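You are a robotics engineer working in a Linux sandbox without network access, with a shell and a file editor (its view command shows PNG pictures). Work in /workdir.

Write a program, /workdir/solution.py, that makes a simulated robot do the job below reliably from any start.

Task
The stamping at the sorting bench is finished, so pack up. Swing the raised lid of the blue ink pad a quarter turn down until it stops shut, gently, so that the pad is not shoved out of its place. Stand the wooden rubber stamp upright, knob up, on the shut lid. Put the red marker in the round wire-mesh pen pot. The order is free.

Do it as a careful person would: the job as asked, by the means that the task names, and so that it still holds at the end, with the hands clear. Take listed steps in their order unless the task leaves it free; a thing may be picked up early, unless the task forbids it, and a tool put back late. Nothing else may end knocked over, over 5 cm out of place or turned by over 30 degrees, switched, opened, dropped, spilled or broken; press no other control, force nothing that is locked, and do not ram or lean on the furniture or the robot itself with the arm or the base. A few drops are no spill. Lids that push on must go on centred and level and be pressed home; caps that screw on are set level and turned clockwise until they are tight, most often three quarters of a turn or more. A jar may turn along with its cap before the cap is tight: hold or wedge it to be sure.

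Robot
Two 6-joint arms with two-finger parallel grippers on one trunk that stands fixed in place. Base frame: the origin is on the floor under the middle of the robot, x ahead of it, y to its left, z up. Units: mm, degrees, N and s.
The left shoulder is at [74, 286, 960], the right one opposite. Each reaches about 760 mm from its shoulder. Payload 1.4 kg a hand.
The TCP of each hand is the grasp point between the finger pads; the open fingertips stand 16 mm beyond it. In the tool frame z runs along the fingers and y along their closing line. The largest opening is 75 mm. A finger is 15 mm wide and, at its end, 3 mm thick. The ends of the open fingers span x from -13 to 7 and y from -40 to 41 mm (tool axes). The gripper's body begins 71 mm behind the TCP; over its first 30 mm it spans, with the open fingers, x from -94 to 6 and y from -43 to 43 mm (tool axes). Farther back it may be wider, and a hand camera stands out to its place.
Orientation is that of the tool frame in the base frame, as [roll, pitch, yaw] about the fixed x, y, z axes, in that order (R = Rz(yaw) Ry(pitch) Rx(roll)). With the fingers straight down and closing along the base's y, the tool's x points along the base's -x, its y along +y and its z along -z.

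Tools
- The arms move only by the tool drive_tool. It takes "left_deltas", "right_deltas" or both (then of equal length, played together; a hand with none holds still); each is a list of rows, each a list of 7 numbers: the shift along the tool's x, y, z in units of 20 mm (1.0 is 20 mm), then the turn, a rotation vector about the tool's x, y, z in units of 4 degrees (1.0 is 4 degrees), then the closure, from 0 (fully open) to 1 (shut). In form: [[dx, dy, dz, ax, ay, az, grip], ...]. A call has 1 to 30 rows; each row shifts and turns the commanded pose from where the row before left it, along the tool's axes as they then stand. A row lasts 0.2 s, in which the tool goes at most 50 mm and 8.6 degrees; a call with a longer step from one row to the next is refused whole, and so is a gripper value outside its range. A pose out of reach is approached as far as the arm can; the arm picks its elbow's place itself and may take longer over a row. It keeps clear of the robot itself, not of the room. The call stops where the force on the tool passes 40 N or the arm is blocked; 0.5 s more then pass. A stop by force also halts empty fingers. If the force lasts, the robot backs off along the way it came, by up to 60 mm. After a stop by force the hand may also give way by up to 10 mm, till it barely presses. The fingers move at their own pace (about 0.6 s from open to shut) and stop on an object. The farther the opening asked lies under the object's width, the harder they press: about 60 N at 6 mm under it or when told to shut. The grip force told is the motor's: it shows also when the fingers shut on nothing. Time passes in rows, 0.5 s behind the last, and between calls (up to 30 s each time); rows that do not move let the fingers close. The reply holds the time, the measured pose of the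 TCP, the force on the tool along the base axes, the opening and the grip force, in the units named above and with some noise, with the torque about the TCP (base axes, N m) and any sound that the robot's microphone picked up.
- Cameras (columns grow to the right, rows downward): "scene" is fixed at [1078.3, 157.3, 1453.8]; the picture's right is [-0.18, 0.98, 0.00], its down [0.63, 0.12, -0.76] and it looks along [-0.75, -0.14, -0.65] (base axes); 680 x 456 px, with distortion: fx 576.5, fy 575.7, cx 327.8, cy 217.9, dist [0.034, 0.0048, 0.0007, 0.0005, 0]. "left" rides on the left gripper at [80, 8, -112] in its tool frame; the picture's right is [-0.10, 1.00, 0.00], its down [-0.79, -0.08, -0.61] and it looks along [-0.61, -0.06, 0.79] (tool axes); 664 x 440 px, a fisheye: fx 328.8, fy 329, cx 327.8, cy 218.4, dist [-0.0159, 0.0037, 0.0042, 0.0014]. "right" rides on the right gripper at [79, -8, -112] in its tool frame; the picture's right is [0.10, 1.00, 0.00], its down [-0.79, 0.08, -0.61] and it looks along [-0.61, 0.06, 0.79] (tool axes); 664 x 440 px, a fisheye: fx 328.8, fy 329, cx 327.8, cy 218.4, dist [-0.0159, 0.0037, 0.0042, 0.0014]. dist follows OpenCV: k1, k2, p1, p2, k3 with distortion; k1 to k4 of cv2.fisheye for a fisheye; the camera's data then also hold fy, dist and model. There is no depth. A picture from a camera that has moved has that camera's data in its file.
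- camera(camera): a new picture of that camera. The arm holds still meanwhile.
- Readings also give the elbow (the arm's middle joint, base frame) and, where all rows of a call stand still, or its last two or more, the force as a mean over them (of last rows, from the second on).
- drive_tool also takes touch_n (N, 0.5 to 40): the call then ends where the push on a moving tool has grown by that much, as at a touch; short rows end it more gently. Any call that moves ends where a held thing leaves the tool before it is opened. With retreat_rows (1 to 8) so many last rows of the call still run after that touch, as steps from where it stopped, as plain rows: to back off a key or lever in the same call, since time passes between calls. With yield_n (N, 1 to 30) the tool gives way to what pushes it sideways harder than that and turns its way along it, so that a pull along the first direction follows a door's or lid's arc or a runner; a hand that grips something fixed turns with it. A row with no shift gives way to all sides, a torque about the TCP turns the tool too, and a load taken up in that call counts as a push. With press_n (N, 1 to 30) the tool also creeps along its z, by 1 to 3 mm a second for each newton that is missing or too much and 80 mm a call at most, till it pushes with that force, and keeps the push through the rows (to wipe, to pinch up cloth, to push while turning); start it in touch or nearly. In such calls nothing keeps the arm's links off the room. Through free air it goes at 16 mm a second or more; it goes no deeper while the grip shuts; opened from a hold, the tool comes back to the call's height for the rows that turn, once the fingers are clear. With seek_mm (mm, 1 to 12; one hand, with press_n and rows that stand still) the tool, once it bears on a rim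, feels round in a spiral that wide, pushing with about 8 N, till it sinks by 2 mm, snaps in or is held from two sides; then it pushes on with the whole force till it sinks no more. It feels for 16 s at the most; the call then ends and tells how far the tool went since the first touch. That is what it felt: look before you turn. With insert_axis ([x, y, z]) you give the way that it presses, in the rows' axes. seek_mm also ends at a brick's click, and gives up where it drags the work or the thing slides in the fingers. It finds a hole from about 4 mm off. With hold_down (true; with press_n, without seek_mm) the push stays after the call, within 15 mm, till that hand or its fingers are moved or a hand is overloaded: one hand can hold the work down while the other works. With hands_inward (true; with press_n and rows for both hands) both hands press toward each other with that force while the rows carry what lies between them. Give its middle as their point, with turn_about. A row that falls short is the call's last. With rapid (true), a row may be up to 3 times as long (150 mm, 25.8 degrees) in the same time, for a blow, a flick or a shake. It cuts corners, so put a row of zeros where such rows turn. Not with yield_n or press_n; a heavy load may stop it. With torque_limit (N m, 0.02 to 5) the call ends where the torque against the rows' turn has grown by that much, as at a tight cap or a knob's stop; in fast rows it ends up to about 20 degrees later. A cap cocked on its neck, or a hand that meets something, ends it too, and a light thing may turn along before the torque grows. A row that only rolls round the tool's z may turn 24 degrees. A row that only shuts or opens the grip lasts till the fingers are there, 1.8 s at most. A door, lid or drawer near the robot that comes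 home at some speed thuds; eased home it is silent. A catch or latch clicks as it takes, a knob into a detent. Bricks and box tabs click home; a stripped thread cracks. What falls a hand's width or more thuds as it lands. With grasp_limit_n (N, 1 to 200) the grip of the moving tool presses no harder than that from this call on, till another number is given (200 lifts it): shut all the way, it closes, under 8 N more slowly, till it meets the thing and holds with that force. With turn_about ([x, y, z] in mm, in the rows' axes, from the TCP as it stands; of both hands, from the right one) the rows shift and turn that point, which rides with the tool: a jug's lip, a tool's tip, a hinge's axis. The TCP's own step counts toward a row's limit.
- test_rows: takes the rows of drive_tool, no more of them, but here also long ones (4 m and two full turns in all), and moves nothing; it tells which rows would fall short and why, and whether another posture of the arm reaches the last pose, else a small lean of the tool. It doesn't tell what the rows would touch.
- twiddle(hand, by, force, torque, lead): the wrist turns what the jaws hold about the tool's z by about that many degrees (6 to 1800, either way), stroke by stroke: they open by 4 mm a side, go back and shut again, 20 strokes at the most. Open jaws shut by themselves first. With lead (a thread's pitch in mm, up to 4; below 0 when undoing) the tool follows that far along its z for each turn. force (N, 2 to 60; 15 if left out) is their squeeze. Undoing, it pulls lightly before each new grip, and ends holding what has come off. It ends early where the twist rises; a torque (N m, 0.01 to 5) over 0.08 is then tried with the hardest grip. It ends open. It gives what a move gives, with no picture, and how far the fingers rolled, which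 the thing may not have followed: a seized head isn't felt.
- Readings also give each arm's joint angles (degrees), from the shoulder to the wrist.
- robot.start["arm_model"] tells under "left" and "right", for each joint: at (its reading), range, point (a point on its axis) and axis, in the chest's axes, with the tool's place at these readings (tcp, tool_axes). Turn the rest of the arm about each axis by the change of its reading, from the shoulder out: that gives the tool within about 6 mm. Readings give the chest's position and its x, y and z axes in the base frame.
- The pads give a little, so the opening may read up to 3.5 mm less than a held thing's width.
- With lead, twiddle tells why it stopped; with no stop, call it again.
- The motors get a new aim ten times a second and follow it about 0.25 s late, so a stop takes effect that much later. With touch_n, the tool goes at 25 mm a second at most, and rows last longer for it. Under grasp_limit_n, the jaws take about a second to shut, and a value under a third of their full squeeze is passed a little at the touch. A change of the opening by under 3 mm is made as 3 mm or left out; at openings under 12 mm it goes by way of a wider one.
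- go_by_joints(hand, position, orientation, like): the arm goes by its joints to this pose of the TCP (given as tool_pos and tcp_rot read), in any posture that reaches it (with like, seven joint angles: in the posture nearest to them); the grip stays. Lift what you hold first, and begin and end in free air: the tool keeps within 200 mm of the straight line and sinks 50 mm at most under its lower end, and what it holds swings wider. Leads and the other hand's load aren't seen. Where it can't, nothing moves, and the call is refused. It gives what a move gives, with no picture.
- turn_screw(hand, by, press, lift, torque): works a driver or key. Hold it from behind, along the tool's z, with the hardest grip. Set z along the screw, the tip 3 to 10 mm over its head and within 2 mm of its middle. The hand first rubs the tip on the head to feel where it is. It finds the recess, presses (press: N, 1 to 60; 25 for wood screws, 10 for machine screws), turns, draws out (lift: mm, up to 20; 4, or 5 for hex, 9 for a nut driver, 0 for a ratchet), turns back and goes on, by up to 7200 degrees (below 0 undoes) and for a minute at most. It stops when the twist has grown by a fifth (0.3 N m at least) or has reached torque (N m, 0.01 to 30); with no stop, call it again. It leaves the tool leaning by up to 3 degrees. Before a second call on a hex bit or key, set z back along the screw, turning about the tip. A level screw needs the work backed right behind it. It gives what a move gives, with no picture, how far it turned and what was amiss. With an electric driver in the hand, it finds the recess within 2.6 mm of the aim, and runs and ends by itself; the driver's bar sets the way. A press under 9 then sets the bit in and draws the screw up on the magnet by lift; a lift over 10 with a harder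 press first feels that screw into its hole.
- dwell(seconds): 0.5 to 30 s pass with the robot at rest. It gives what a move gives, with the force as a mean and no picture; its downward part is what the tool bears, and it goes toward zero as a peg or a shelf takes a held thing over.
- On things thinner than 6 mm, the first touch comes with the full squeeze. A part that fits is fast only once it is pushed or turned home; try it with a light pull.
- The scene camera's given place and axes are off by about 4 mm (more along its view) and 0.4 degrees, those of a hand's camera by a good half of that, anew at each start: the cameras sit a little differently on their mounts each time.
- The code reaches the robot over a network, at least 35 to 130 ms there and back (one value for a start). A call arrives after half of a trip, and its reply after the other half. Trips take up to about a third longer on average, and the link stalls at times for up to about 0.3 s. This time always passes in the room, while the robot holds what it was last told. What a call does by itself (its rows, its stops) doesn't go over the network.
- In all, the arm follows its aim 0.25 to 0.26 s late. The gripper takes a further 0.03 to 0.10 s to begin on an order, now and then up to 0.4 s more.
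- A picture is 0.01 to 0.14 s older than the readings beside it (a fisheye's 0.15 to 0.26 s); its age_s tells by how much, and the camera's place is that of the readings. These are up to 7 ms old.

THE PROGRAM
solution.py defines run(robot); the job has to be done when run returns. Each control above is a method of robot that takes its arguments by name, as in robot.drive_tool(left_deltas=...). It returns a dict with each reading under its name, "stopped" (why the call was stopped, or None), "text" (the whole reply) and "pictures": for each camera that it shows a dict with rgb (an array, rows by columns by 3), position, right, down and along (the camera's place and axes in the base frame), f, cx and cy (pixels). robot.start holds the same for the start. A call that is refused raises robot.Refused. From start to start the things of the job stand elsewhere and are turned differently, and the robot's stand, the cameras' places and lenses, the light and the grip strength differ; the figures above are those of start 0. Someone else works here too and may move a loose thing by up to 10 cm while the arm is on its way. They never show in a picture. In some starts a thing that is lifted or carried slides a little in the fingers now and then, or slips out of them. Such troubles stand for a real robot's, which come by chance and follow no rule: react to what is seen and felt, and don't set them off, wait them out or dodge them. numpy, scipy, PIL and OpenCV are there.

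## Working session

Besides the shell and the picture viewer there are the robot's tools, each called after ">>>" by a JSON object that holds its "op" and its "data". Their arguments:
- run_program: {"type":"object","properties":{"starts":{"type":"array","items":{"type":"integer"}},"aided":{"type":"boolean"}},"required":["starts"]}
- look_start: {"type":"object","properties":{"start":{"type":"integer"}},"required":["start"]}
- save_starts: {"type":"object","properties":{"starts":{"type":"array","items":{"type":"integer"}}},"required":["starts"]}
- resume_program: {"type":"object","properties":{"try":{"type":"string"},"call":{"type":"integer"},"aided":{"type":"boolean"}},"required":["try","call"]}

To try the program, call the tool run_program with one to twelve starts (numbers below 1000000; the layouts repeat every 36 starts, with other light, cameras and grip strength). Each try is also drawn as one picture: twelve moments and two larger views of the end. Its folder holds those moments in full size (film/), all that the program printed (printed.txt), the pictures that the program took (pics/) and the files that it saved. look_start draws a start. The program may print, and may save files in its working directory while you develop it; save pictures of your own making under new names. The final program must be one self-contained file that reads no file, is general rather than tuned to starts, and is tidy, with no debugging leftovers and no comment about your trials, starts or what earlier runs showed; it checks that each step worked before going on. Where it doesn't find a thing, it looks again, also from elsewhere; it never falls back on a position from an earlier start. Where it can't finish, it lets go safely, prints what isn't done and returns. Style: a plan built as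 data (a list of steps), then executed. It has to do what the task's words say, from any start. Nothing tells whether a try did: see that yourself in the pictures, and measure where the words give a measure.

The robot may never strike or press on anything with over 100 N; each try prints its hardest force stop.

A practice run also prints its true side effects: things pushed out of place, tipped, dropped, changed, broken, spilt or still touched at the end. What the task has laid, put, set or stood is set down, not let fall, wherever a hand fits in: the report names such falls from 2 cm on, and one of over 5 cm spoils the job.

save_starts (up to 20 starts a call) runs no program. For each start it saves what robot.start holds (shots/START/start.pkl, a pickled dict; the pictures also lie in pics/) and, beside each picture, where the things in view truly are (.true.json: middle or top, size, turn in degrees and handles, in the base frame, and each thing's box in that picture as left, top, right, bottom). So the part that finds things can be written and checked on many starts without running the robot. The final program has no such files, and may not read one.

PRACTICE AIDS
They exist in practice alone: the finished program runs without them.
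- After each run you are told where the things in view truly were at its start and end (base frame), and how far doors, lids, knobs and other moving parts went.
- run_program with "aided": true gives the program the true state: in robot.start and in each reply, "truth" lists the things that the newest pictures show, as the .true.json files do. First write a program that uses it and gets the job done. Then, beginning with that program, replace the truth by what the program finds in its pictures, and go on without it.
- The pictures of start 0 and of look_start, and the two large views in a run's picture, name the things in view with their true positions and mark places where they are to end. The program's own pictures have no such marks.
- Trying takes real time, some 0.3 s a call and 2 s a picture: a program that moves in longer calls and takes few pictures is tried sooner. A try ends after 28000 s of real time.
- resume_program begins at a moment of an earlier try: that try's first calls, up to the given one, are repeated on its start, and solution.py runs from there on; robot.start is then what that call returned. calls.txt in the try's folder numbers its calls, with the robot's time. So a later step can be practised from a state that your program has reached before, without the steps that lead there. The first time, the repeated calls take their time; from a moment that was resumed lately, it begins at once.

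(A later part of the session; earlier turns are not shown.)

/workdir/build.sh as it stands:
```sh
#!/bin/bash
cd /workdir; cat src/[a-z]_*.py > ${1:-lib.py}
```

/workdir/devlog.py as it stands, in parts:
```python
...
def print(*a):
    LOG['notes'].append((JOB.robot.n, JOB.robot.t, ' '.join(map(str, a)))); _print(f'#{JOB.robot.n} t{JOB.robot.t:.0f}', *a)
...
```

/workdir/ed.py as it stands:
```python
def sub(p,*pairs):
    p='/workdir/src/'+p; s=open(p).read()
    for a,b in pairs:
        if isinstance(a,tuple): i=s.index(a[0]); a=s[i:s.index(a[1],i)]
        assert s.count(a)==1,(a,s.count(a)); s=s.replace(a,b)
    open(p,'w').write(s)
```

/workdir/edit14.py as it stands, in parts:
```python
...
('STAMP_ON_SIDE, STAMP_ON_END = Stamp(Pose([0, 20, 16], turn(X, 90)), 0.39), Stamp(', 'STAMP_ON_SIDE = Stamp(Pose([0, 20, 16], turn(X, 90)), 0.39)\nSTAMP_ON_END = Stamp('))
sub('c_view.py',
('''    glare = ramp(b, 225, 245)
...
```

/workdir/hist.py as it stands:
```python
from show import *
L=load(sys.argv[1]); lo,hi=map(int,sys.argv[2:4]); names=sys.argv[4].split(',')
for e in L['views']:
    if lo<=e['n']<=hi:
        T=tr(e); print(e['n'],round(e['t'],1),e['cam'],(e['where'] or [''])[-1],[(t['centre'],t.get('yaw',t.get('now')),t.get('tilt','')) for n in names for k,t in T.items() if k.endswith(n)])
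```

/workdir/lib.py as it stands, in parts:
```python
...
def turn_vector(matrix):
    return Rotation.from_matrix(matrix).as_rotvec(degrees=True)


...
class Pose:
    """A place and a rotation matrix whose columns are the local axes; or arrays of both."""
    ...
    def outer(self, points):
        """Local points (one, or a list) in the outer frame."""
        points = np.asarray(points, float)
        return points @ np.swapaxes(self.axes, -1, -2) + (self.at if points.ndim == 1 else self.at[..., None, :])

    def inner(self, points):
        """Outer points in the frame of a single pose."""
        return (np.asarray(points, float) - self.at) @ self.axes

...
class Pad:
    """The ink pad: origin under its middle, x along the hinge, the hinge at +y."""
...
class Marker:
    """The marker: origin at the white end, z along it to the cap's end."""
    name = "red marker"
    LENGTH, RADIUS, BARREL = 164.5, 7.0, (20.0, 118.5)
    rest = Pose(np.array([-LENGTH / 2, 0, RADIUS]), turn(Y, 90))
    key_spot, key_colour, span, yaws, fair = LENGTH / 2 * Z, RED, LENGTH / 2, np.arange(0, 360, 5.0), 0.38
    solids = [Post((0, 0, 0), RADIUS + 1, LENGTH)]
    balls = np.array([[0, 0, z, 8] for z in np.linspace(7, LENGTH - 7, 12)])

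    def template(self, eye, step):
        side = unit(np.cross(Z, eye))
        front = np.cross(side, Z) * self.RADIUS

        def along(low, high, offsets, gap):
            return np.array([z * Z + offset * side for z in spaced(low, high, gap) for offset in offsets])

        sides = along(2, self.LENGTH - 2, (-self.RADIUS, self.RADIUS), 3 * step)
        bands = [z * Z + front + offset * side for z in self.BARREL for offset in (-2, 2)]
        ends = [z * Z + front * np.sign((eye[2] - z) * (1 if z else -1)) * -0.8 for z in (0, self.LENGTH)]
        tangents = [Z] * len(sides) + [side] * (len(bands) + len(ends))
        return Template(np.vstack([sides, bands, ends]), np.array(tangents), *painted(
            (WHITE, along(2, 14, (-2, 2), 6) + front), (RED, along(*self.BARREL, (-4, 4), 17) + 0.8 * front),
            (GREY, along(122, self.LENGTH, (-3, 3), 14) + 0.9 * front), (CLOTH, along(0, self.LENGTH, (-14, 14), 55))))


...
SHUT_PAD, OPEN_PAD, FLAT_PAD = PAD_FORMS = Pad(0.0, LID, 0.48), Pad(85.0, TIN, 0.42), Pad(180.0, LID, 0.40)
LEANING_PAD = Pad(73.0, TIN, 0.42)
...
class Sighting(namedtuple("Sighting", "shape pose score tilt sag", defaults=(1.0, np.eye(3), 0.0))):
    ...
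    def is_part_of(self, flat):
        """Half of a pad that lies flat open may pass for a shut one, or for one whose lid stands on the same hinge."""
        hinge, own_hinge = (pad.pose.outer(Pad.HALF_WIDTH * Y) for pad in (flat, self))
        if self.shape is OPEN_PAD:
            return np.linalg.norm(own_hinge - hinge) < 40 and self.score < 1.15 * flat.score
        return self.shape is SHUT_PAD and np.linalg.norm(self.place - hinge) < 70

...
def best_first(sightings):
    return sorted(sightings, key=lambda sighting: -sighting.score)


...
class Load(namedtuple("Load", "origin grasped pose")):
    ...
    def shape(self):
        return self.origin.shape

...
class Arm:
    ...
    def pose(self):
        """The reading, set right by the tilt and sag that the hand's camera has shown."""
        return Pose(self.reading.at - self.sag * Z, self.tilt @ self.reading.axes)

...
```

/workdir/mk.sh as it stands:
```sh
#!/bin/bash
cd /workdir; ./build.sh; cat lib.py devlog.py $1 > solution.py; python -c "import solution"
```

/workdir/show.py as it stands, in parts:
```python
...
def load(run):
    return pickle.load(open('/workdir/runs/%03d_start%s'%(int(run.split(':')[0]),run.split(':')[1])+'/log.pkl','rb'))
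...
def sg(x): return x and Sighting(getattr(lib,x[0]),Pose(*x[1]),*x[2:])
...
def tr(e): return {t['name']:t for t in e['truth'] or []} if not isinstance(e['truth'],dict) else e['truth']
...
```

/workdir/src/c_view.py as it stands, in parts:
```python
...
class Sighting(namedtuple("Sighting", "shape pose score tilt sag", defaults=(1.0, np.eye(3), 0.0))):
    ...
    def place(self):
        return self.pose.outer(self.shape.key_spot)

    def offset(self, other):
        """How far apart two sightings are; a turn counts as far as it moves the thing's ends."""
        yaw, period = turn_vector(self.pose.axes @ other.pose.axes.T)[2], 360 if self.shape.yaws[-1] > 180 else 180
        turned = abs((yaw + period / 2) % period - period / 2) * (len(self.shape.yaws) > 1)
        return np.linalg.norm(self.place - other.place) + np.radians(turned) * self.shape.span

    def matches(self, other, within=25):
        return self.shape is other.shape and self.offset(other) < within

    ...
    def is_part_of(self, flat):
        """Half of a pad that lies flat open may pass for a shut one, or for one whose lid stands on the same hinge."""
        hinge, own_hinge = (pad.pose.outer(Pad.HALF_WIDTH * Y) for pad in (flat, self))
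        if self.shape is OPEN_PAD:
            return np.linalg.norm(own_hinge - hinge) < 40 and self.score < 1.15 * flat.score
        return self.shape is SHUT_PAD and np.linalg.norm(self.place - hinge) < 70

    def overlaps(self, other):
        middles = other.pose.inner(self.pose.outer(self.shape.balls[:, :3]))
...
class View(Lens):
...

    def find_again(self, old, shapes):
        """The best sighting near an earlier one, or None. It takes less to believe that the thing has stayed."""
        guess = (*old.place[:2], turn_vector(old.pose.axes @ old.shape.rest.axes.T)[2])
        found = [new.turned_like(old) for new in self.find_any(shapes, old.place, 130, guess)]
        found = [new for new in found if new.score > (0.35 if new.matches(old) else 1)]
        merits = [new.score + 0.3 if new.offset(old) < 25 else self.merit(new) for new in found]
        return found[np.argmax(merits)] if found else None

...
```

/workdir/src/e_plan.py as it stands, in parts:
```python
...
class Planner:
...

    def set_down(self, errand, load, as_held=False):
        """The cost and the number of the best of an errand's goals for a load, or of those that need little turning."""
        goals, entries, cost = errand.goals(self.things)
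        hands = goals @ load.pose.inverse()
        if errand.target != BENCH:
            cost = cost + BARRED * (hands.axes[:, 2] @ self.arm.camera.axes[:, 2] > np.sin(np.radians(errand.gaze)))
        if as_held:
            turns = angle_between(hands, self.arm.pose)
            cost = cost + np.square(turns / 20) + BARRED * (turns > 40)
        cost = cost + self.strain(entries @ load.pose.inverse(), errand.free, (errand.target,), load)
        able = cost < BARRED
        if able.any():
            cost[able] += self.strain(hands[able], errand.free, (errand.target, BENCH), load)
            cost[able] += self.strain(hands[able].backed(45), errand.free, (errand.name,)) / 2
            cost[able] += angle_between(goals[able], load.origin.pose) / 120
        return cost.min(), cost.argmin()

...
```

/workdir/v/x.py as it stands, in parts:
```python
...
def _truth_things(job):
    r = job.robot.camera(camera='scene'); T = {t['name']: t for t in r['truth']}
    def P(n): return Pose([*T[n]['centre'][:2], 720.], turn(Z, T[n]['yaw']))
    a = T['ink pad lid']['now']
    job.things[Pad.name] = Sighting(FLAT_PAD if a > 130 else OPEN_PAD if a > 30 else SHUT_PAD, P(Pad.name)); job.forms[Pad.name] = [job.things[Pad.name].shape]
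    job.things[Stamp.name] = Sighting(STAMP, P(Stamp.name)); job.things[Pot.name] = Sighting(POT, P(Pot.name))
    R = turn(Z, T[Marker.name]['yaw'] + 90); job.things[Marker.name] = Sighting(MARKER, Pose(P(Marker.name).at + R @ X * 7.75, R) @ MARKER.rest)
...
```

View /workdir/v/s.png

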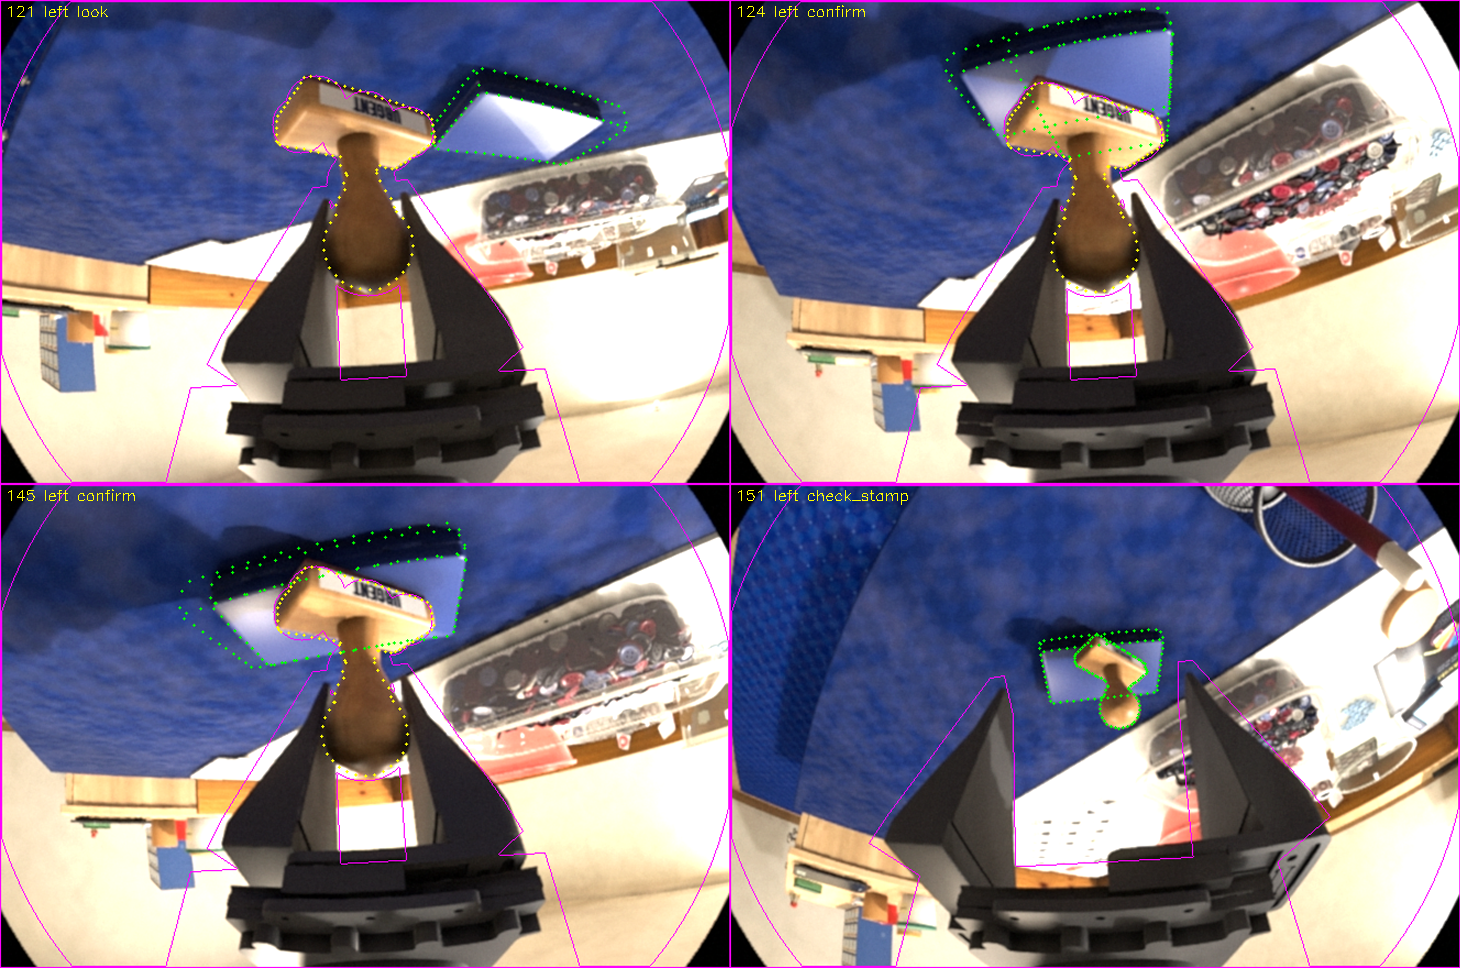

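```bash
cd /workdir; export OMP_NUM_THREADS=1 OPENBLAS_NUM_THREADS=1; python hist.py 095:3017 0 300 pad,lid | cut -c1-150 | awk '{k=$5$6$7$8$9$10$11$12$13$14; if(k!=p)print; p=k}' | cut -c1-130| head -30; python show.py 095:3017 finds 15 80 | grep "PAD" | grep -v glance | cut -c1-200;  python show.py 095:3017 views "[17,22,24,45,49,76]" 0.75
```

```text
3 9.9 scene locate [([483.0, -227.0, 726.0], 117.0, 0), ([448.0, -245.0, 764.0], 85.0, '')]
16 44.8 scene glance [([538.0, -227.0, 726.0], 116.0, 0), ([472.0, -258.0, 723.0], 180.0, '')]
46 117.4 scene glance [([537.0, -227.0, 726.0], 116.0, 0), ([471.0, -258.0, 723.0], 180.0, '')]
80 207.1 scene glance [([537.0, -227.0, 726.0], 116.0, 0), ([471.0, -258.0, 723.0], 180.0, ''), ([742.0, 278.0, 732.0], -90.0, 0)]
148 308.6 scene locate [([537.0, -227.0, 726.0], 116.0, 0), ([471.0, -258.0, 723.0], 180.0, '')]
179 386.1 scene pad_home [([559.0, -201.0, 726.0], 107.0, 0), ([489.0, -223.0, 723.0], 180.0, '')]
212 448.2 scene pad_home [([564.0, -193.0, 726.0], 159.0, 0), ([552.0, -225.0, 764.0], 77.5, '')]
274 573.8 scene glance [([544.0, -214.0, 726.0], 118.0, 0), ([516.0, -228.0, 764.0], 72.5, '')]
297 615.6 scene glance [([545.0, -214.0, 726.0], 118.0, 0), ([545.0, -214.0, 733.0], -0.0, '')]
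17 right shut_lid/confirm any None share None -> ('OPEN_PAD', [530, -222, 728], 1.24, 'tilt', 1.0, 'sag', 2.7) off None {'OPEN_PAD': 1.24} 
17 right shut_lid/confirm again OPEN_PAD share 0.78 -> ('OPEN_PAD', [530, -222, 728], 1.24, 'tilt', 1.0, 'sag', 2.7) off 258 {} 
22 right check_lid/look any None share None -> ('FLAT_PAD', [539, -229, 728], 1.44, 'tilt', 0.8, 'sag', 0.1) off None {'SHUT_PAD': 0.92, 'OPEN_PAD': 1.39, 'FLAT_PAD': 1.44} 
22 right check_lid/look again OPEN_PAD share 0.98 -> ('OPEN_PAD', [539, -225, 728], 1.39, 'tilt', 1.5, 'sag', -1.1) off 10 {} 
26 right shut_lid/look any None share None -> ('FLAT_PAD', [540, -224, 728], 1.65, 'tilt', 1.7, 'sag', 1.2) off None {'SHUT_PAD': 1.41, 'OPEN_PAD': 1.34, 'FLAT_PAD': 1.65} 
26 right shut_lid/look again OPEN_PAD share 1.0 -> ('OPEN_PAD', [530, -228, 728], 1.34, 'tilt', 1.5, 'sag', 8.2) off 10 {} 
29 right shut_lid/confirm any None share None -> ('OPEN_PAD', [540, -227, 728], 1.26, 'tilt', 1.6, 'sag', -7.0) off None {'OPEN_PAD': 1.26} 
29 right shut_lid/confirm again OPEN_PAD share 1.0 -> ('OPEN_PAD', [540, -227, 728], 1.26, 'tilt', 1.6, 'sag', -7.0) off 11 {} 
33 right shut_lid/confirm any None share None -> ('OPEN_PAD', [535, -228, 728], 1.1, 'tilt', 3.7, 'sag', -2.7) off None {'OPEN_PAD': 0.81, 'LEANING_PAD': 1.1} 
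33 right shut_lid/confirm again OPEN_PAD share 0.63 -> ('OPEN_PAD', [535, -228, 728], 1.1, 'tilt', 3.7, 'sag', -2.7) off 7 {} 
37 right shut_lid/confirm any None share None -> ('OPEN_PAD', [543, -231, 728], 1.09, 'tilt', 0.5, 'sag', -1.6) off None {'OPEN_PAD': 1.09, 'LEANING_PAD': 1.01} 
37 right shut_lid/confirm again OPEN_PAD share 0.73 -> ('OPEN_PAD', [543, -231, 728], 1.09, 'tilt', 0.5, 'sag', -1.6) off 5 {} 
49 right check_lid/look any None share None -> ('OPEN_PAD', [540, -231, 728], 1.45, 'tilt', 0.5, 'sag', 1.7) off None {'SHUT_PAD': 0.59, 'OPEN_PAD': 1.45, 'FLAT_PAD': 1.31} 
49 right check_lid/look again SHUT_PAD share 1.0 -> ('OPEN_PAD', [540, -231, 728], 1.45, 'tilt', 0.5, 'sag', 1.7) off 3 {} 
53 right shut_lid/look any None share None -> ('FLAT_PAD', [534, -227, 728], 1.59, 'tilt', 0.4, 'sag', 2.1) off None {'SHUT_PAD': 1.57, 'OPEN_PAD': 1.25, 'FLAT_PAD': 1.59} 
53 right shut_lid/look again OPEN_PAD share 1.0 -> ('OPEN_PAD', [538, -225, 728], 1.25, 'tilt', 1.4, 'sag', -3.1) off 7 {} 
56 right shut_lid/confirm any None share None -> ('OPEN_PAD', [530, -231, 728], 1.3, 'tilt', 2.7, 'sag', 10.9) off None {'OPEN_PAD': 1.11, 'LEANING_PAD': 1.3} 
56 right shut_lid/confirm again OPEN_PAD share 1.0 -> ('OPEN_PAD', [530, -231, 728], 1.3, 'tilt', 2.7, 'sag', 10.9) off 11 {} 
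60 right shut_lid/confirm any None share None -> ('OPEN_PAD', [541, -252, 728], 0.63, 'tilt', 5.2, 'sag', -4.3) off None {'OPEN_PAD': 0.39, 'LEANING_PAD': 0.63} 
60 right shut_lid/confirm again OPEN_PAD share 0.51 -> None off None {} 
64 right shut_lid/confirm any None share None -> ('OPEN_PAD', [529, -234, 728], 1.2, 'tilt', 3.3, 'sag', 3.0) off None {'OPEN_PAD': 1.16, 'LEANING_PAD': 1.2} 
64 right shut_lid/confirm again OPEN_PAD share 0.77 -> ('OPEN_PAD', [529, -234, 728], 1.2, 'tilt', 3.3, 'sag', 3.0) off 4 {} 
76 right check_lid/look any None share None -> ('FLAT_PAD', [528, -229, 728], 1.89, 'tilt', 3.1, 'sag', -6.2) off None {'SHUT_PAD': 1.85, 'OPEN_PAD': 1.57, 'FLAT_PAD': 1.89} 
76 right check_lid/look again SHUT_PAD share 0.95 -> ('OPEN_PAD', [539, -229, 728], 1.57, 'tilt', 0.8, 'sag', -4.4) off 9 {} 
[17, 22, 49, 76]
```

View /workdir/v/s.png

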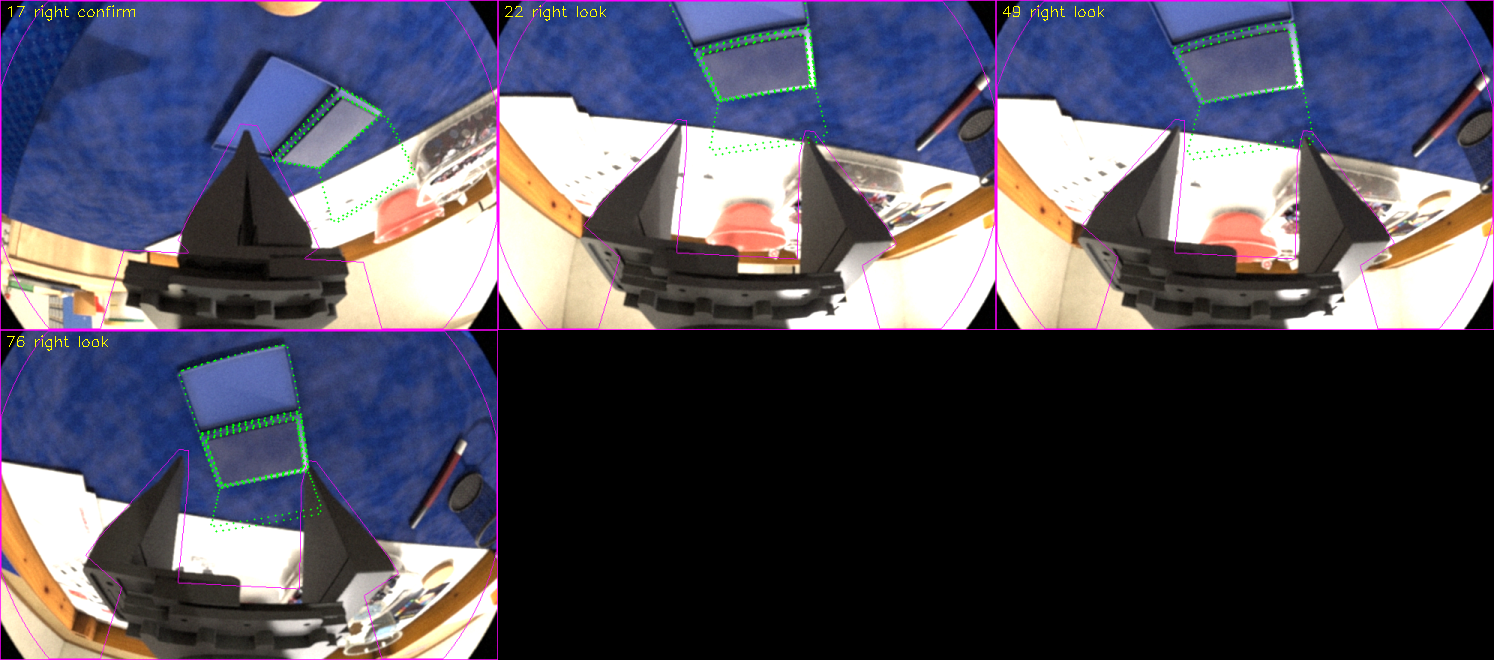

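```bash
cd /workdir; export OMP_NUM_THREADS=1 OPENBLAS_NUM_THREADS=1; cat > t_tmp.py <<'E'
from show import *
import glob
rows = []; n = 0
for d in sorted(glob.glob('runs/*_start*/log.pkl')):
    run = d.split('/')[1].replace('_start', ':')
    if int(run[:3]) < 66: continue
    L = load(run)
    for e in L['views']:
        if not e.get('truth'): continue
        lid = tr(e).get('ink pad lid')
        if not lid: continue
        for f in e['finds']:
            S = [sg(x) for x in f.get('all', [])]
            flats = [s for s in S if s.shape is FLAT_PAD and s.score > 1]
            opens = [s._replace(shape=OPEN_PAD) for s in S if s.shape in (OPEN_PAD, LEANING_PAD) and s.score > 0.9]
            if any(s.shape is FLAT_PAD for s in S): n += 1
            left = [o for o in opens if not any(o.is_part_of(fl) for fl in flats)]
            if flats and left:
                o = best_first(left)[0]; fl = best_first(flats)[0]
                hinge, own = (p.pose.outer(Pad.HALF_WIDTH * Y) for p in (fl, o))
                print(run, e['n'], e['cam'], 'lid', lid['now'], 'open', round(o.score, 2), 'flat', round(fl.score, 2), 'ratio', round(o.score / fl.score, 2), 'hinge', round(np.linalg.norm(hinge - own)), 'place', round(np.linalg.norm(o.place - fl.place)), 'to hinge', round(np.linalg.norm(o.place - hinge)))
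print(n)
E
python t_tmp.py
```

```text
066:95 19 scene lid 180.0 open 1.13 flat 1.38 ratio 0.81 hinge 72 place 1 to hinge 37
066:95 22 right lid 180.0 open 1.55 flat 2.04 ratio 0.76 hinge 95 place 23 to hinge 60
066:95 29 right lid 180.0 open 1.57 flat 2.09 ratio 0.75 hinge 82 place 10 to hinge 47
066:95 109 scene lid 180.0 open 1.13 flat 1.37 ratio 0.83 hinge 71 place 1 to hinge 36
066:95 134 right lid 180.0 open 1.4 flat 2.11 ratio 0.66 hinge 58 place 16 to hinge 24
066:95 190 scene lid 180.0 open 1.13 flat 1.42 ratio 0.79 hinge 74 place 4 to hinge 39
066:95 212 right lid 180.0 open 1.4 flat 1.98 ratio 0.71 hinge 67 place 9 to hinge 33
066:95 263 right lid 180.0 open 1.61 flat 2.08 ratio 0.78 hinge 82 place 10 to hinge 46
073:10 15 left lid 180.0 open 1.12 flat 1.53 ratio 0.73 hinge 80 place 10 to hinge 45
073:10 53 left lid 180.0 open 0.92 flat 1.42 ratio 0.65 hinge 82 place 11 to hinge 46
073:10 59 right lid 180.0 open 1.34 flat 1.87 ratio 0.72 hinge 80 place 8 to hinge 45
073:18 17 right lid 180.0 open 1.28 flat 1.85 ratio 0.69 hinge 72 place 1 to hinge 36
073:23 42 right lid 180.0 open 1.45 flat 1.94 ratio 0.75 hinge 73 place 1 to hinge 38
073:23 52 scene lid 180.0 open 1.23 flat 1.91 ratio 0.65 hinge 70 place 2 to hinge 35
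073:23 88 left lid 180.0 open 1.07 flat 1.52 ratio 0.7 hinge 80 place 9 to hinge 45
074:1014 8 right lid 85.0 open 1.77 flat 1.27 ratio 1.39 hinge 72 place 1 to hinge 37
074:2008 6 right lid 86.2 open 1.68 flat 1.62 ratio 1.04 hinge 76 place 4 to hinge 41
074:2008 14 right lid 86.2 open 1.52 flat 1.39 ratio 1.09 hinge 86 place 14 to hinge 51
075:2072 6 right lid 85.0 open 1.8 flat 1.15 ratio 1.57 hinge 80 place 8 to hinge 44
076:20 6 right lid 85.0 open 1.82 flat 1.1 ratio 1.65 hinge 77 place 5 to hinge 42
076:7 8 right lid 85.0 open 1.96 flat 1.13 ratio 1.74 hinge 72 place 1 to hinge 37
085:0 15 left lid 180.0 open 0.94 flat 1.71 ratio 0.55 hinge 78 place 8 to hinge 43
085:0 47 left lid 180.0 open 1.09 flat 1.62 ratio 0.67 hinge 83 place 11 to hinge 47
085:0 72 left lid 180.0 open 1.23 flat 1.89 ratio 0.65 hinge 74 place 2 to hinge 38
085:0 78 right lid 180.0 open 1.16 flat 2.24 ratio 0.52 hinge 67 place 9 to hinge 32
085:0 90 right lid 180.0 open 1.49 flat 1.95 ratio 0.77 hinge 83 place 12 to hinge 48
085:0 97 left lid 180.0 open 1.19 flat 1.55 ratio 0.77 hinge 80 place 9 to hinge 45
085:10 15 left lid 180.0 open 1.13 flat 1.51 ratio 0.75 hinge 80 place 9 to hinge 45
085:23 45 right lid 180.0 open 1.41 flat 1.92 ratio 0.73 hinge 72 place 1 to hinge 36
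085:7 21 right lid 180.0 open 1.5 flat 1.92 ratio 0.78 hinge 72 place 1 to hinge 37
086:12 45 right lid 93.0 open 1.46 flat 1.0 ratio 1.45 hinge 74 place 2 to hinge 39
086:18 17 right lid 180.0 open 1.49 flat 1.96 ratio 0.76 hinge 72 place 1 to hinge 37
086:23 43 right lid 180.0 open 1.25 flat 1.7 ratio 0.73 hinge 76 place 4 to hinge 41
086:28 43 right lid 84.3 open 1.58 flat 1.29 ratio 1.22 hinge 82 place 10 to hinge 46
086:28 67 right lid 180.0 open 1.22 flat 1.74 ratio 0.7 hinge 74 place 2 to hinge 39
086:28 73 right lid 180.0 open 1.36 flat 1.75 ratio 0.78 hinge 74 place 2 to hinge 39
087:2101 12 right lid 85.0 open 1.6 flat 1.09 ratio 1.48 hinge 73 place 4 to hinge 38
087:2102 5 right lid 85.0 open 1.61 flat 1.06 ratio 1.51 hinge 74 place 2 to hinge 39
087:2107 7 right lid 85.0 open 1.98 flat 1.05 ratio 1.89 hinge 69 place 4 to hinge 34
087:2108 8 right lid 85.0 open 1.86 flat 1.47 ratio 1.26 hinge 75 place 4 to hinge 40
088:2003 8 right lid 85.0 open 2.06 flat 1.08 ratio 1.92 hinge 74 place 2 to hinge 39
088:2116 8 right lid 86.2 open 1.42 flat 1.34 ratio 1.06 hinge 86 place 14 to hinge 51
089:2129 25 right lid 180.0 open 1.21 flat 2.05 ratio 0.59 hinge 62 place 62 to hinge 28
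089:2129 32 left lid 180.0 open 0.94 flat 1.76 ratio 0.53 hinge 72 place 1 to hinge 37
090:2138 5 right lid 85.0 open 1.66 flat 1.14 ratio 1.46 hinge 72 place 1 to hinge 37
093:3002 22 scene lid 180.0 open 1.02 flat 1.44 ratio 0.71 hinge 71 place 3 to hinge 36
093:3002 25 right lid 180.0 open 1.33 flat 1.72 ratio 0.77 hinge 75 place 6 to hinge 40
093:3002 31 right lid 180.0 open 1.36 flat 1.84 ratio 0.74 hinge 73 place 2 to hinge 38
093:3006 8 right lid 85.0 open 1.85 flat 1.31 ratio 1.41 hinge 86 place 15 to hinge 51
093:3007 37 right lid 85.0 open 1.78 flat 1.29 ratio 1.39 hinge 76 place 5 to hinge 41
094:3002 10 right lid 180.0 open 1.74 flat 1.73 ratio 1.01 hinge 74 place 7 to hinge 39
094:3002 14 right lid 180.0 open 1.47 flat 1.92 ratio 0.77 hinge 78 place 6 to hinge 42
095:3011 6 right lid 85.0 open 2.04 flat 1.14 ratio 1.79 hinge 73 place 4 to hinge 38
095:3016 8 right lid 86.2 open 1.6 flat 1.56 ratio 1.02 hinge 76 place 4 to hinge 40
095:3017 22 right lid 180.0 open 1.39 flat 1.44 ratio 0.97 hinge 74 place 4 to hinge 39
095:3017 26 right lid 180.0 open 1.34 flat 1.65 ratio 0.81 hinge 62 place 11 to hinge 27
095:3017 49 right lid 180.0 open 1.45 flat 1.31 ratio 1.1 hinge 74 place 2 to hinge 39
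095:3017 53 right lid 180.0 open 1.25 flat 1.59 ratio 0.79 hinge 77 place 5 to hinge 42
095:3017 76 right lid 180.0 open 1.57 flat 1.89 ratio 0.83 hinge 82 place 11 to hinge 46
095:3017 153 left lid 180.0 open 0.99 flat 1.54 ratio 0.64 hinge 77 place 7 to hinge 42
095:3017 182 right lid 180.0 open 1.03 flat 1.65 ratio 0.63 hinge 84 place 12 to hinge 49
523
```

```bash
cd /workdir; export OMP_NUM_THREADS=1 OPENBLAS_NUM_THREADS=1; python - <<'E'
from ed import sub
sub('c_view.py',
("""        \"\"\"Half of a pad that lies flat open may pass for a shut one, or for one whose lid stands on the same hinge.\"\"\"
        hinge, own_hinge = (pad.pose.outer(Pad.HALF_WIDTH * Y) for pad in (flat, self))
        if self.shape is OPEN_PAD:
            return np.linalg.norm(own_hinge - hinge) < 40 and self.score < 1.15 * flat.score
        return self.shape is SHUT_PAD and np.linalg.norm(self.place - hinge) < 70
""", """        \"\"\"Half of a pad that lies flat open may pass for a shut one,
        or for one whose lid stands, most easily on the same hinge.\"\"\"
        hinge, own_hinge = (pad.pose.outer(Pad.HALF_WIDTH * Y) for pad in (flat, self))
        needed = flat.score * (1.15 if np.linalg.norm(own_hinge - hinge) < 40 else 0.92)
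        doubtful = self.shape is SHUT_PAD or (self.shape is OPEN_PAD and self.score < needed)
        return doubtful and np.linalg.norm(self.place - hinge) < 70
"""))
E
./build.sh; cat > t_tmp.py <<'E'
from show import *
import glob
rows = []; rej = []
for d in sorted(glob.glob('runs/*_start*/log.pkl')):
    run = d.split('/')[1].replace('_start', ':')
    if int(run[:3]) < 74: continue
    L = load(run); pend = []
    for e in L['views']:
        if not e.get('truth'): continue
        if e['cam'] != 'scene' and e['where'][-1] == 'confirm':
            for f in e['finds']:
                if f['kind'] == 'find_again' and f['new']:
                    new, old = sg(f['new']), sg(f['old']); tilt = np.linalg.norm(turn_vector(new.tilt))
                    if new.matches(old) and f['share'] > 0.55 and old.score < new.score <= 0.9 + tilt / 8:
                        t = tr(e).get(new.shape.name)
                        c = np.array(t['centre'][:2]) if t else np.full(2, np.nan)
                        print(run, e['n'], new.shape.name, 'old', round(old.score, 2), 'new', round(new.score, 2), 'tilt', tilt.round(1), 'sag', round(new.sag, 1), 'offset', round(new.offset(old)), 'err old/new', np.linalg.norm(old.place[:2] - c).round(), np.linalg.norm(new.place[:2] - c).round())
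        if e['cam'] == 'scene' and e['where'][-2:] == ['set_down', 'glance']:
            for a in e['arms'].values():
                if a['load'] and a['load'][0] == 'MARKER' and 'red marker' in tr(e):
                    P = Pose(*a['pose']) @ Pose(*a['load'][1])
                    rows.append((P.inner(np.array(tr(e)['red marker']['centre']))[2] - 74.5, run, e['n']))
print(len(rows), np.percentile([r[0] for r in rows], [0, 2, 10, 50, 90, 98, 100]).round(), sorted(rows)[:3], sorted(rows)[-4:])
E
python t_tmp.py
```

```text
076:13 54 ink pad old 0.58 new 1.05 tilt 1.5 sag -0.2 offset 3 err old/new 2.0 2.0
076:13 67 ink pad old 0.58 new 0.94 tilt 4.3 sag -4.1 offset 6 err old/new 2.0 4.0
087:2101 134 ink pad old 0.85 new 1.17 tilt 3.4 sag -1.9 offset 6 err old/new 2.0 3.0
087:2101 148 ink pad old 0.85 new 1.05 tilt 4.2 sag -1.9 offset 5 err old/new 2.0 3.0
089:2129 100 ink pad old 1.09 new 1.32 tilt 9.5 sag 10.7 offset 23 err old/new 5.0 19.0
089:2129 104 ink pad old 1.09 new 1.22 tilt 8.2 sag 9.8 offset 19 err old/new 5.0 13.0
089:2129 107 ink pad old 1.09 new 1.28 tilt 5.3 sag 5.9 offset 11 err old/new 5.0 6.0
090:2137 129 ink pad old 0.9 new 1.29 tilt 3.7 sag -2.9 offset 6 err old/new 1.0 6.0
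090:2137 142 ink pad old 0.9 new 0.95 tilt 3.4 sag -2.1 offset 4 err old/new 1.0 5.0
090:2141 143 ink pad old 1.19 new 1.26 tilt 5.9 sag -2.8 offset 7 err old/new 5.0 4.0
095:3012 38 red marker old 1.45 new 1.63 tilt 7.6 sag -8.4 offset 20 err old/new 19.0 16.0
107 [-9. -4. -1.  4.  8. 11. 21.] [(-8.727980464287725, '074:2055', 90), (-7.524894933818402, '089:2121', 58), (-4.078964319164129, '089:2127', 129)] [(9.701061833598303, '074:1007', 59), (11.233295776173946, '075:2009', 56), (11.369605096240193, '088:2118', 97), (21.386282097467344, '095:3012', 60)]
```

```bash
cd /workdir; ./mk.sh && echo ok
```

```text
ok
```

>>> {"op": "run_program", "data": {"starts": [3012,3019,3020,3022,3023,3024,3025,3026,3027,3028,3029,3030], "aided": true}}

```text
start 3012: the program ran to its end; ended at 372 s after 217 calls; force stops 0; side effects: none; picture: runs/096_start3012/film.png
truly, at the start (base frame, mm): ink pad lid middle [565.0, -71.0, 764.0], turned to 85.0 degrees (shut 0.0, open 180.0); rubber stamp middle [440.0, -207.0, 759.0], turned -170.0 degrees; ink pad middle [562.0, -110.0, 726.0], turned -5.0 degrees; red marker middle [615.0, 55.0, 727.0], turned -90.0 degrees; pen pot middle [470.0, 274.0, 769.0], turned -116.0 degrees
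truly, at the end (base frame, mm): ink pad lid middle [562.0, -110.0, 733.0], turned to -0.0 degrees (shut 0.0, open 180.0); rubber stamp middle [562.0, -110.0, 775.0], turned 175.0 degrees; ink pad middle [562.0, -110.0, 726.0], turned -5.0 degrees; red marker middle [457.0, 261.0, 803.0], turned 39.0 degrees; pen pot middle [470.0, 274.0, 769.0], turned -116.0 degrees; marker cap middle [480.0, 289.0, 746.0], turned 39.0 degrees
truly, parts that move: ink pad lid turns from 0 (shut) to 180 (open) degrees: 85 at the start, -0 to 85 on the way, -0 at the end
#54 t116 setback: the left arm stopped short: the red marker slipped out
#55 t118 setback: there is no free way to move the left hand
#87 t166 setback: the left arm stopped short: the red marker slipped out
#97 t187 setback: the marker is not in the pot
#217 t372 All done.

start 3019: the program ran to its end; ended at 262 s after 146 calls; force stops 0; side effects: none; picture: runs/096_start3019/film.png
truly, at the start (base frame, mm): ink pad lid middle [569.0, -226.0, 764.0], turned to 85.0 degrees (shut 0.0, open 180.0); rubber stamp middle [371.0, -265.0, 759.0], turned 0.0 degrees; ink pad middle [537.0, -204.0, 726.0], turned -125.0 degrees; red marker middle [515.0, 55.0, 727.0], turned -90.0 degrees; pen pot middle [486.0, 292.0, 769.0], turned -129.0 degrees; marker cap middle [581.0, 55.0, 727.0], turned -90.0 degrees
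truly, at the end (base frame, mm): ink pad lid middle [536.0, -204.0, 733.0], turned to -0.0 degrees (shut 0.0, open 180.0); rubber stamp middle [538.0, -202.0, 775.0], turned 55.0 degrees; ink pad middle [536.0, -204.0, 726.0], turned -125.0 degrees; red marker middle [474.0, 278.0, 803.0], turned 72.0 degrees; pen pot middle [486.0, 292.0, 769.0], turned -129.0 degrees; marker cap middle [494.0, 309.0, 746.0], turned 72.0 degrees
truly, parts that move: ink pad lid turns from 0 (shut) to 180 (open) degrees: 85 at the start, -0 to 85 on the way, -0 at the end; large catalogue cover turns from 0 (shut) to 178 (open) degrees: -0 at the start, -0 to -0 on the way, -0 at the end
#146 t261 All done.

start 3020: the program ran to its end; ended at 293 s after 154 calls; force stops 0; side effects: none; picture: runs/096_start3020/film.png
truly, at the start (base frame, mm): ink pad lid middle [563.0, -52.0, 764.0], turned to 85.0 degrees (shut 0.0, open 180.0); rubber stamp middle [329.0, -319.0, 759.0], turned 82.0 degrees; ink pad middle [570.0, -90.0, 726.0], turned 10.0 degrees; red marker middle [515.0, 55.0, 727.0], turned -90.0 degrees; pen pot middle [494.0, 213.0, 769.0], turned 12.0 degrees; marker cap middle [581.0, 55.0, 727.0], turned -90.0 degrees
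truly, at the end (base frame, mm): ink pad lid middle [571.0, -90.0, 733.0], turned to -0.0 degrees (shut 0.0, open 180.0); rubber stamp middle [574.0, -91.0, 775.0], turned -171.0 degrees; ink pad middle [571.0, -90.0, 726.0], turned 10.0 degrees; red marker middle [493.0, 230.0, 803.0], turned -82.0 degrees; pen pot middle [494.0, 213.0, 769.0], turned 12.0 degrees
truly, parts that move: ink pad lid turns from 0 (shut) to 180 (open) degrees: 85 at the start, -0 to 85 on the way, -0 at the end; large catalogue cover turns from 0 (shut) to 178 (open) degrees: -0 at the start, -0 to -0 on the way, -0 at the end
#154 t293 All done.

start 3022: the program ran to its end; ended at 272 s after 148 calls; force stops 0; side effects: none; picture: runs/096_start3022/film.png
truly, at the start (base frame, mm): ink pad lid middle [416.0, -78.0, 764.0], turned to 85.0 degrees (shut 0.0, open 180.0); rubber stamp middle [453.0, -222.0, 759.0], turned 15.0 degrees; ink pad middle [423.0, -39.0, 726.0], turned 170.0 degrees; red marker middle [465.0, 105.0, 727.0], turned -90.0 degrees; pen pot middle [299.0, 128.0, 769.0], turned -152.0 degrees; marker cap middle [532.0, 105.0, 727.0], turned -90.0 degrees
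truly, at the end (base frame, mm): ink pad lid middle [424.0, -38.0, 733.0], turned to -0.0 degrees (shut 0.0, open 180.0); rubber stamp middle [424.0, -33.0, 775.0], turned 5.0 degrees; ink pad middle [424.0, -38.0, 726.0], turned 170.0 degrees; red marker middle [297.0, 110.0, 803.0], turned -94.0 degrees; pen pot middle [299.0, 128.0, 769.0], turned -152.0 degrees
truly, parts that move: ink pad lid turns from 0 (shut) to 180 (open) degrees: 85 at the start, -0 to 85 on the way, -0 at the end; large catalogue cover turns from 0 (shut) to 178 (open) degrees: -0 at the start, -0 to -0 on the way, -0 at the end
#148 t272 All done.

start 3023: the program ran to its end; ended at 258 s after 142 calls; force stops 0; side effects: none; picture: runs/096_start3023/film.png
truly, at the start (base frame, mm): ink pad lid middle [520.0, 8.0, 764.0], turned to 85.0 degrees (shut 0.0, open 180.0); rubber stamp middle [443.0, -224.0, 759.0], turned 66.0 degrees; ink pad middle [513.0, -30.0, 726.0], turned -11.0 degrees; red marker middle [465.0, 105.0, 727.0], turned -90.0 degrees; pen pot middle [478.0, 209.0, 769.0], turned 136.0 degrees; marker cap middle [532.0, 105.0, 727.0], turned -90.0 degrees
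truly, at the end (base frame, mm): ink pad lid middle [514.0, -31.0, 733.0], turned to -0.0 degrees (shut 0.0, open 180.0); rubber stamp middle [509.0, -34.0, 775.0], turned 166.0 degrees; ink pad middle [514.0, -31.0, 726.0], turned -11.0 degrees; red marker middle [484.0, 208.0, 814.0], turned -52.0 degrees; pen pot middle [478.0, 209.0, 769.0], turned 136.0 degrees
truly, parts that move: ink pad lid turns from 0 (shut) to 180 (open) degrees: 85 at the start, -0 to 85 on the way, -0 at the end; large catalogue cover turns from 0 (shut) to 178 (open) degrees: -0 at the start, -0 to -0 on the way, -0 at the end
#142 t258 All done.

start 3024: the program ran to its end; ended at 251 s after 143 calls; force stops 0; side effects: none; picture: runs/096_start3024/film.png
truly, at the start (base frame, mm): ink pad lid middle [424.0, -157.0, 764.0], turned to 85.0 degrees (shut 0.0, open 180.0); rubber stamp middle [567.0, -231.0, 759.0], turned 124.0 degrees; ink pad middle [463.0, -162.0, 726.0], turned 83.0 degrees; red marker middle [565.0, 55.0, 727.0], turned -90.0 degrees; pen pot middle [427.0, 309.0, 769.0], turned -148.0 degrees
truly, at the end (base frame, mm): ink pad lid middle [464.0, -162.0, 733.0], turned to -0.0 degrees (shut 0.0, open 180.0); rubber stamp middle [466.0, -160.0, 775.0], turned 83.0 degrees; ink pad middle [464.0, -162.0, 726.0], turned 83.0 degrees; red marker middle [416.0, 324.0, 803.0], turned 114.0 degrees; pen pot middle [427.0, 309.0, 769.0], turned -148.0 degrees; marker cap middle [431.0, 291.0, 746.0], turned 114.0 degrees
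truly, parts that move: ink pad lid turns from 0 (shut) to 180 (open) degrees: 85 at the start, -0 to 85 on the way, -0 at the end; large catalogue cover turns from 0 (shut) to 178 (open) degrees: -0 at the start, -0 to -0 on the way, -0 at the end
#143 t251 All done.

start 3025: the program ran to its end; ended at 272 s after 145 calls; force stops 0; side effects: none; picture: runs/096_start3025/film.png
truly, at the start (base frame, mm): ink pad lid middle [550.0, -60.0, 764.0], turned to 85.0 degrees (shut 0.0, open 180.0); rubber stamp middle [424.0, -219.0, 759.0], turned -111.0 degrees; ink pad middle [544.0, -98.0, 726.0], turned -9.0 degrees; red marker middle [565.0, 5.0, 727.0], turned -90.0 degrees; pen pot middle [436.0, 238.0, 769.0], turned 91.0 degrees
truly, at the end (base frame, mm): ink pad lid middle [544.0, -98.0, 733.0], turned to -0.0 degrees (shut 0.0, open 180.0); rubber stamp middle [541.0, -101.0, 775.0], turned -9.0 degrees; ink pad middle [544.0, -98.0, 726.0], turned -9.0 degrees; red marker middle [425.0, 224.0, 803.0], turned 56.0 degrees; pen pot middle [436.0, 238.0, 769.0], turned 91.0 degrees; marker cap middle [448.0, 252.0, 746.0], turned 56.0 degrees
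truly, parts that move: ink pad lid turns from 0 (shut) to 180 (open) degrees: 85 at the start, -0 to 85 on the way, -0 at the end
#145 t272 All done.

start 3026: the program ran to its end; ended at 253 s after 148 calls; force stops 0; side effects: none; picture: runs/096_start3026/film.png
truly, at the start (base frame, mm): ink pad lid middle [618.0, -80.0, 764.0], turned to 85.0 degrees (shut 0.0, open 180.0); rubber stamp middle [430.0, -339.0, 759.0], turned -74.0 degrees; ink pad middle [601.0, -45.0, 726.0], turned -154.0 degrees; red marker middle [565.0, 55.0, 727.0], turned -90.0 degrees; pen pot middle [436.0, 207.0, 769.0], turned -167.0 degrees
truly, at the end (base frame, mm): ink pad lid middle [544.0, -56.0, 733.0], turned to -0.0 degrees (shut 0.0, open 180.0); rubber stamp middle [542.0, -49.0, 775.0], turned -142.0 degrees; ink pad middle [544.0, -56.0, 726.0], turned -155.0 degrees; red marker middle [433.0, 225.0, 803.0], turned 29.0 degrees; pen pot middle [436.0, 207.0, 769.0], turned -167.0 degrees
truly, parts that move: ink pad lid turns from 0 (shut) to 180 (open) degrees: 85 at the start, -0 to 85 on the way, -0 at the end
#148 t253 All done.

start 3027: the program ran to its end; ended at 256 s after 148 calls; force stops 0; side effects: none; picture: runs/096_start3027/film.png
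truly, at the start (base frame, mm): ink pad lid middle [422.0, -2.0, 764.0], turned to 85.0 degrees (shut 0.0, open 180.0); rubber stamp middle [354.0, -43.0, 759.0], turned -63.0 degrees; ink pad middle [459.0, -14.0, 726.0], turned 72.0 degrees; red marker middle [465.0, 105.0, 727.0], turned -90.0 degrees; pen pot middle [518.0, 249.0, 769.0], turned 79.0 degrees; marker cap middle [532.0, 105.0, 727.0], turned -90.0 degrees
truly, at the end (base frame, mm): ink pad lid middle [459.0, -14.0, 733.0], turned to -0.0 degrees (shut 0.0, open 180.0); rubber stamp middle [466.0, -13.0, 775.0], turned -115.0 degrees; ink pad middle [459.0, -14.0, 726.0], turned 72.0 degrees; red marker middle [511.0, 266.0, 803.0], turned -66.0 degrees; pen pot middle [518.0, 249.0, 769.0], turned 79.0 degrees
truly, parts that move: ink pad lid turns from 0 (shut) to 180 (open) degrees: 85 at the start, -0 to 85 on the way, -0 at the end
#148 t256 All done.

start 3028: the program ran to its end; ended at 274 s after 150 calls; force stops 0; side effects: none; picture: runs/096_start3028/film.png
truly, at the start (base frame, mm): ink pad lid middle [414.0, -189.0, 764.0], turned to 85.0 degrees (shut 0.0, open 180.0); rubber stamp middle [333.0, -266.0, 759.0], turned 80.0 degrees; ink pad middle [433.0, -155.0, 726.0], turned 150.0 degrees; red marker middle [465.0, 55.0, 727.0], turned -90.0 degrees; pen pot middle [484.0, 246.0, 769.0], turned -96.0 degrees; marker cap middle [531.0, 55.0, 727.0], turned -90.0 degrees
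truly, at the end (base frame, mm): ink pad lid middle [433.0, -155.0, 733.0], turned to -0.0 degrees (shut 0.0, open 180.0); rubber stamp middle [432.0, -155.0, 775.0], turned 150.0 degrees; ink pad middle [433.0, -155.0, 726.0], turned 150.0 degrees; red marker middle [478.0, 239.0, 814.0], turned -71.0 degrees; pen pot middle [484.0, 246.0, 769.0], turned -96.0 degrees
truly, parts that move: ink pad lid turns from 0 (shut) to 180 (open) degrees: 85 at the start, -0 to 85 on the way, -0 at the end
#150 t274 All done.

start 3029: the program ran to its end; ended at 311 s after 165 calls; force stops 0; side effects: none; picture: runs/096_start3029/film.png
truly, at the start (base frame, mm): ink pad lid middle [490.0, -53.0, 764.0], turned to 85.0 degrees (shut 0.0, open 180.0); rubber stamp middle [374.0, -112.0, 759.0], turned 70.0 degrees; ink pad middle [527.0, -40.0, 726.0], turned 109.0 degrees; red marker middle [515.0, 55.0, 727.0], turned -90.0 degrees; pen pot middle [574.0, 161.0, 769.0], turned 133.0 degrees
truly, at the end (base frame, mm): ink pad lid middle [557.0, -110.0, 733.0], turned to -0.0 degrees (shut 0.0, open 180.0); rubber stamp middle [559.0, -108.0, 775.0], turned 99.0 degrees; ink pad middle [557.0, -110.0, 726.0], turned 96.0 degrees; red marker middle [572.0, 180.0, 803.0], turned -93.0 degrees; pen pot middle [574.0, 161.0, 769.0], turned 133.0 degrees
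truly, parts that move: ink pad lid turns from 0 (shut) to 180 (open) degrees: 85 at the start, -0 to 86.3 on the way, -0 at the end
#18 t53 setback: the ink pad has been moved
#23 t66 setback: the lid is not seen to be shut
#165 t311 All done.

start 3030: the program ran to its end; ended at 671 s after 283 calls; force stops 0; side effects: none; picture: runs/096_start3030/film.png
truly, at the start (base frame, mm): ink pad lid middle [494.0, -106.0, 764.0], turned to 85.0 degrees (shut 0.0, open 180.0); rubber stamp middle [410.0, -252.0, 759.0], turned 90.0 degrees; ink pad middle [462.0, -84.0, 726.0], turned -125.0 degrees; red marker middle [465.0, 55.0, 727.0], turned -90.0 degrees; pen pot middle [459.0, 165.0, 769.0], turned -129.0 degrees; marker cap middle [531.0, 55.0, 727.0], turned -90.0 degrees
truly, at the end (base frame, mm): ink pad lid middle [374.0, -83.0, 733.0], turned to -0.0 degrees (shut 0.0, open 180.0); rubber stamp middle [374.0, -90.0, 775.0], turned 81.0 degrees; ink pad middle [374.0, -83.0, 726.0], turned -113.0 degrees; red marker middle [439.0, 149.0, 811.0], turned 17.0 degrees; pen pot middle [459.0, 165.0, 769.0], turned -129.0 degrees
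truly, parts that move: ink pad lid turns from 0 (shut) to 180 (open) degrees: 85 at the start, -0 to 180 on the way, -0 at the end; large catalogue cover turns from 0 (shut) to 178 (open) degrees: -0 at the start, -0 to -0 on the way, -0 at the end
#19 t52 setback: the ink pad is not where it was
#25 t97 setback: the lid is not seen to be shut
#73 t235 setback: the ink pad is not where it was
#82 t289 setback: the lid is not seen to be shut
#283 t671 All done.
```

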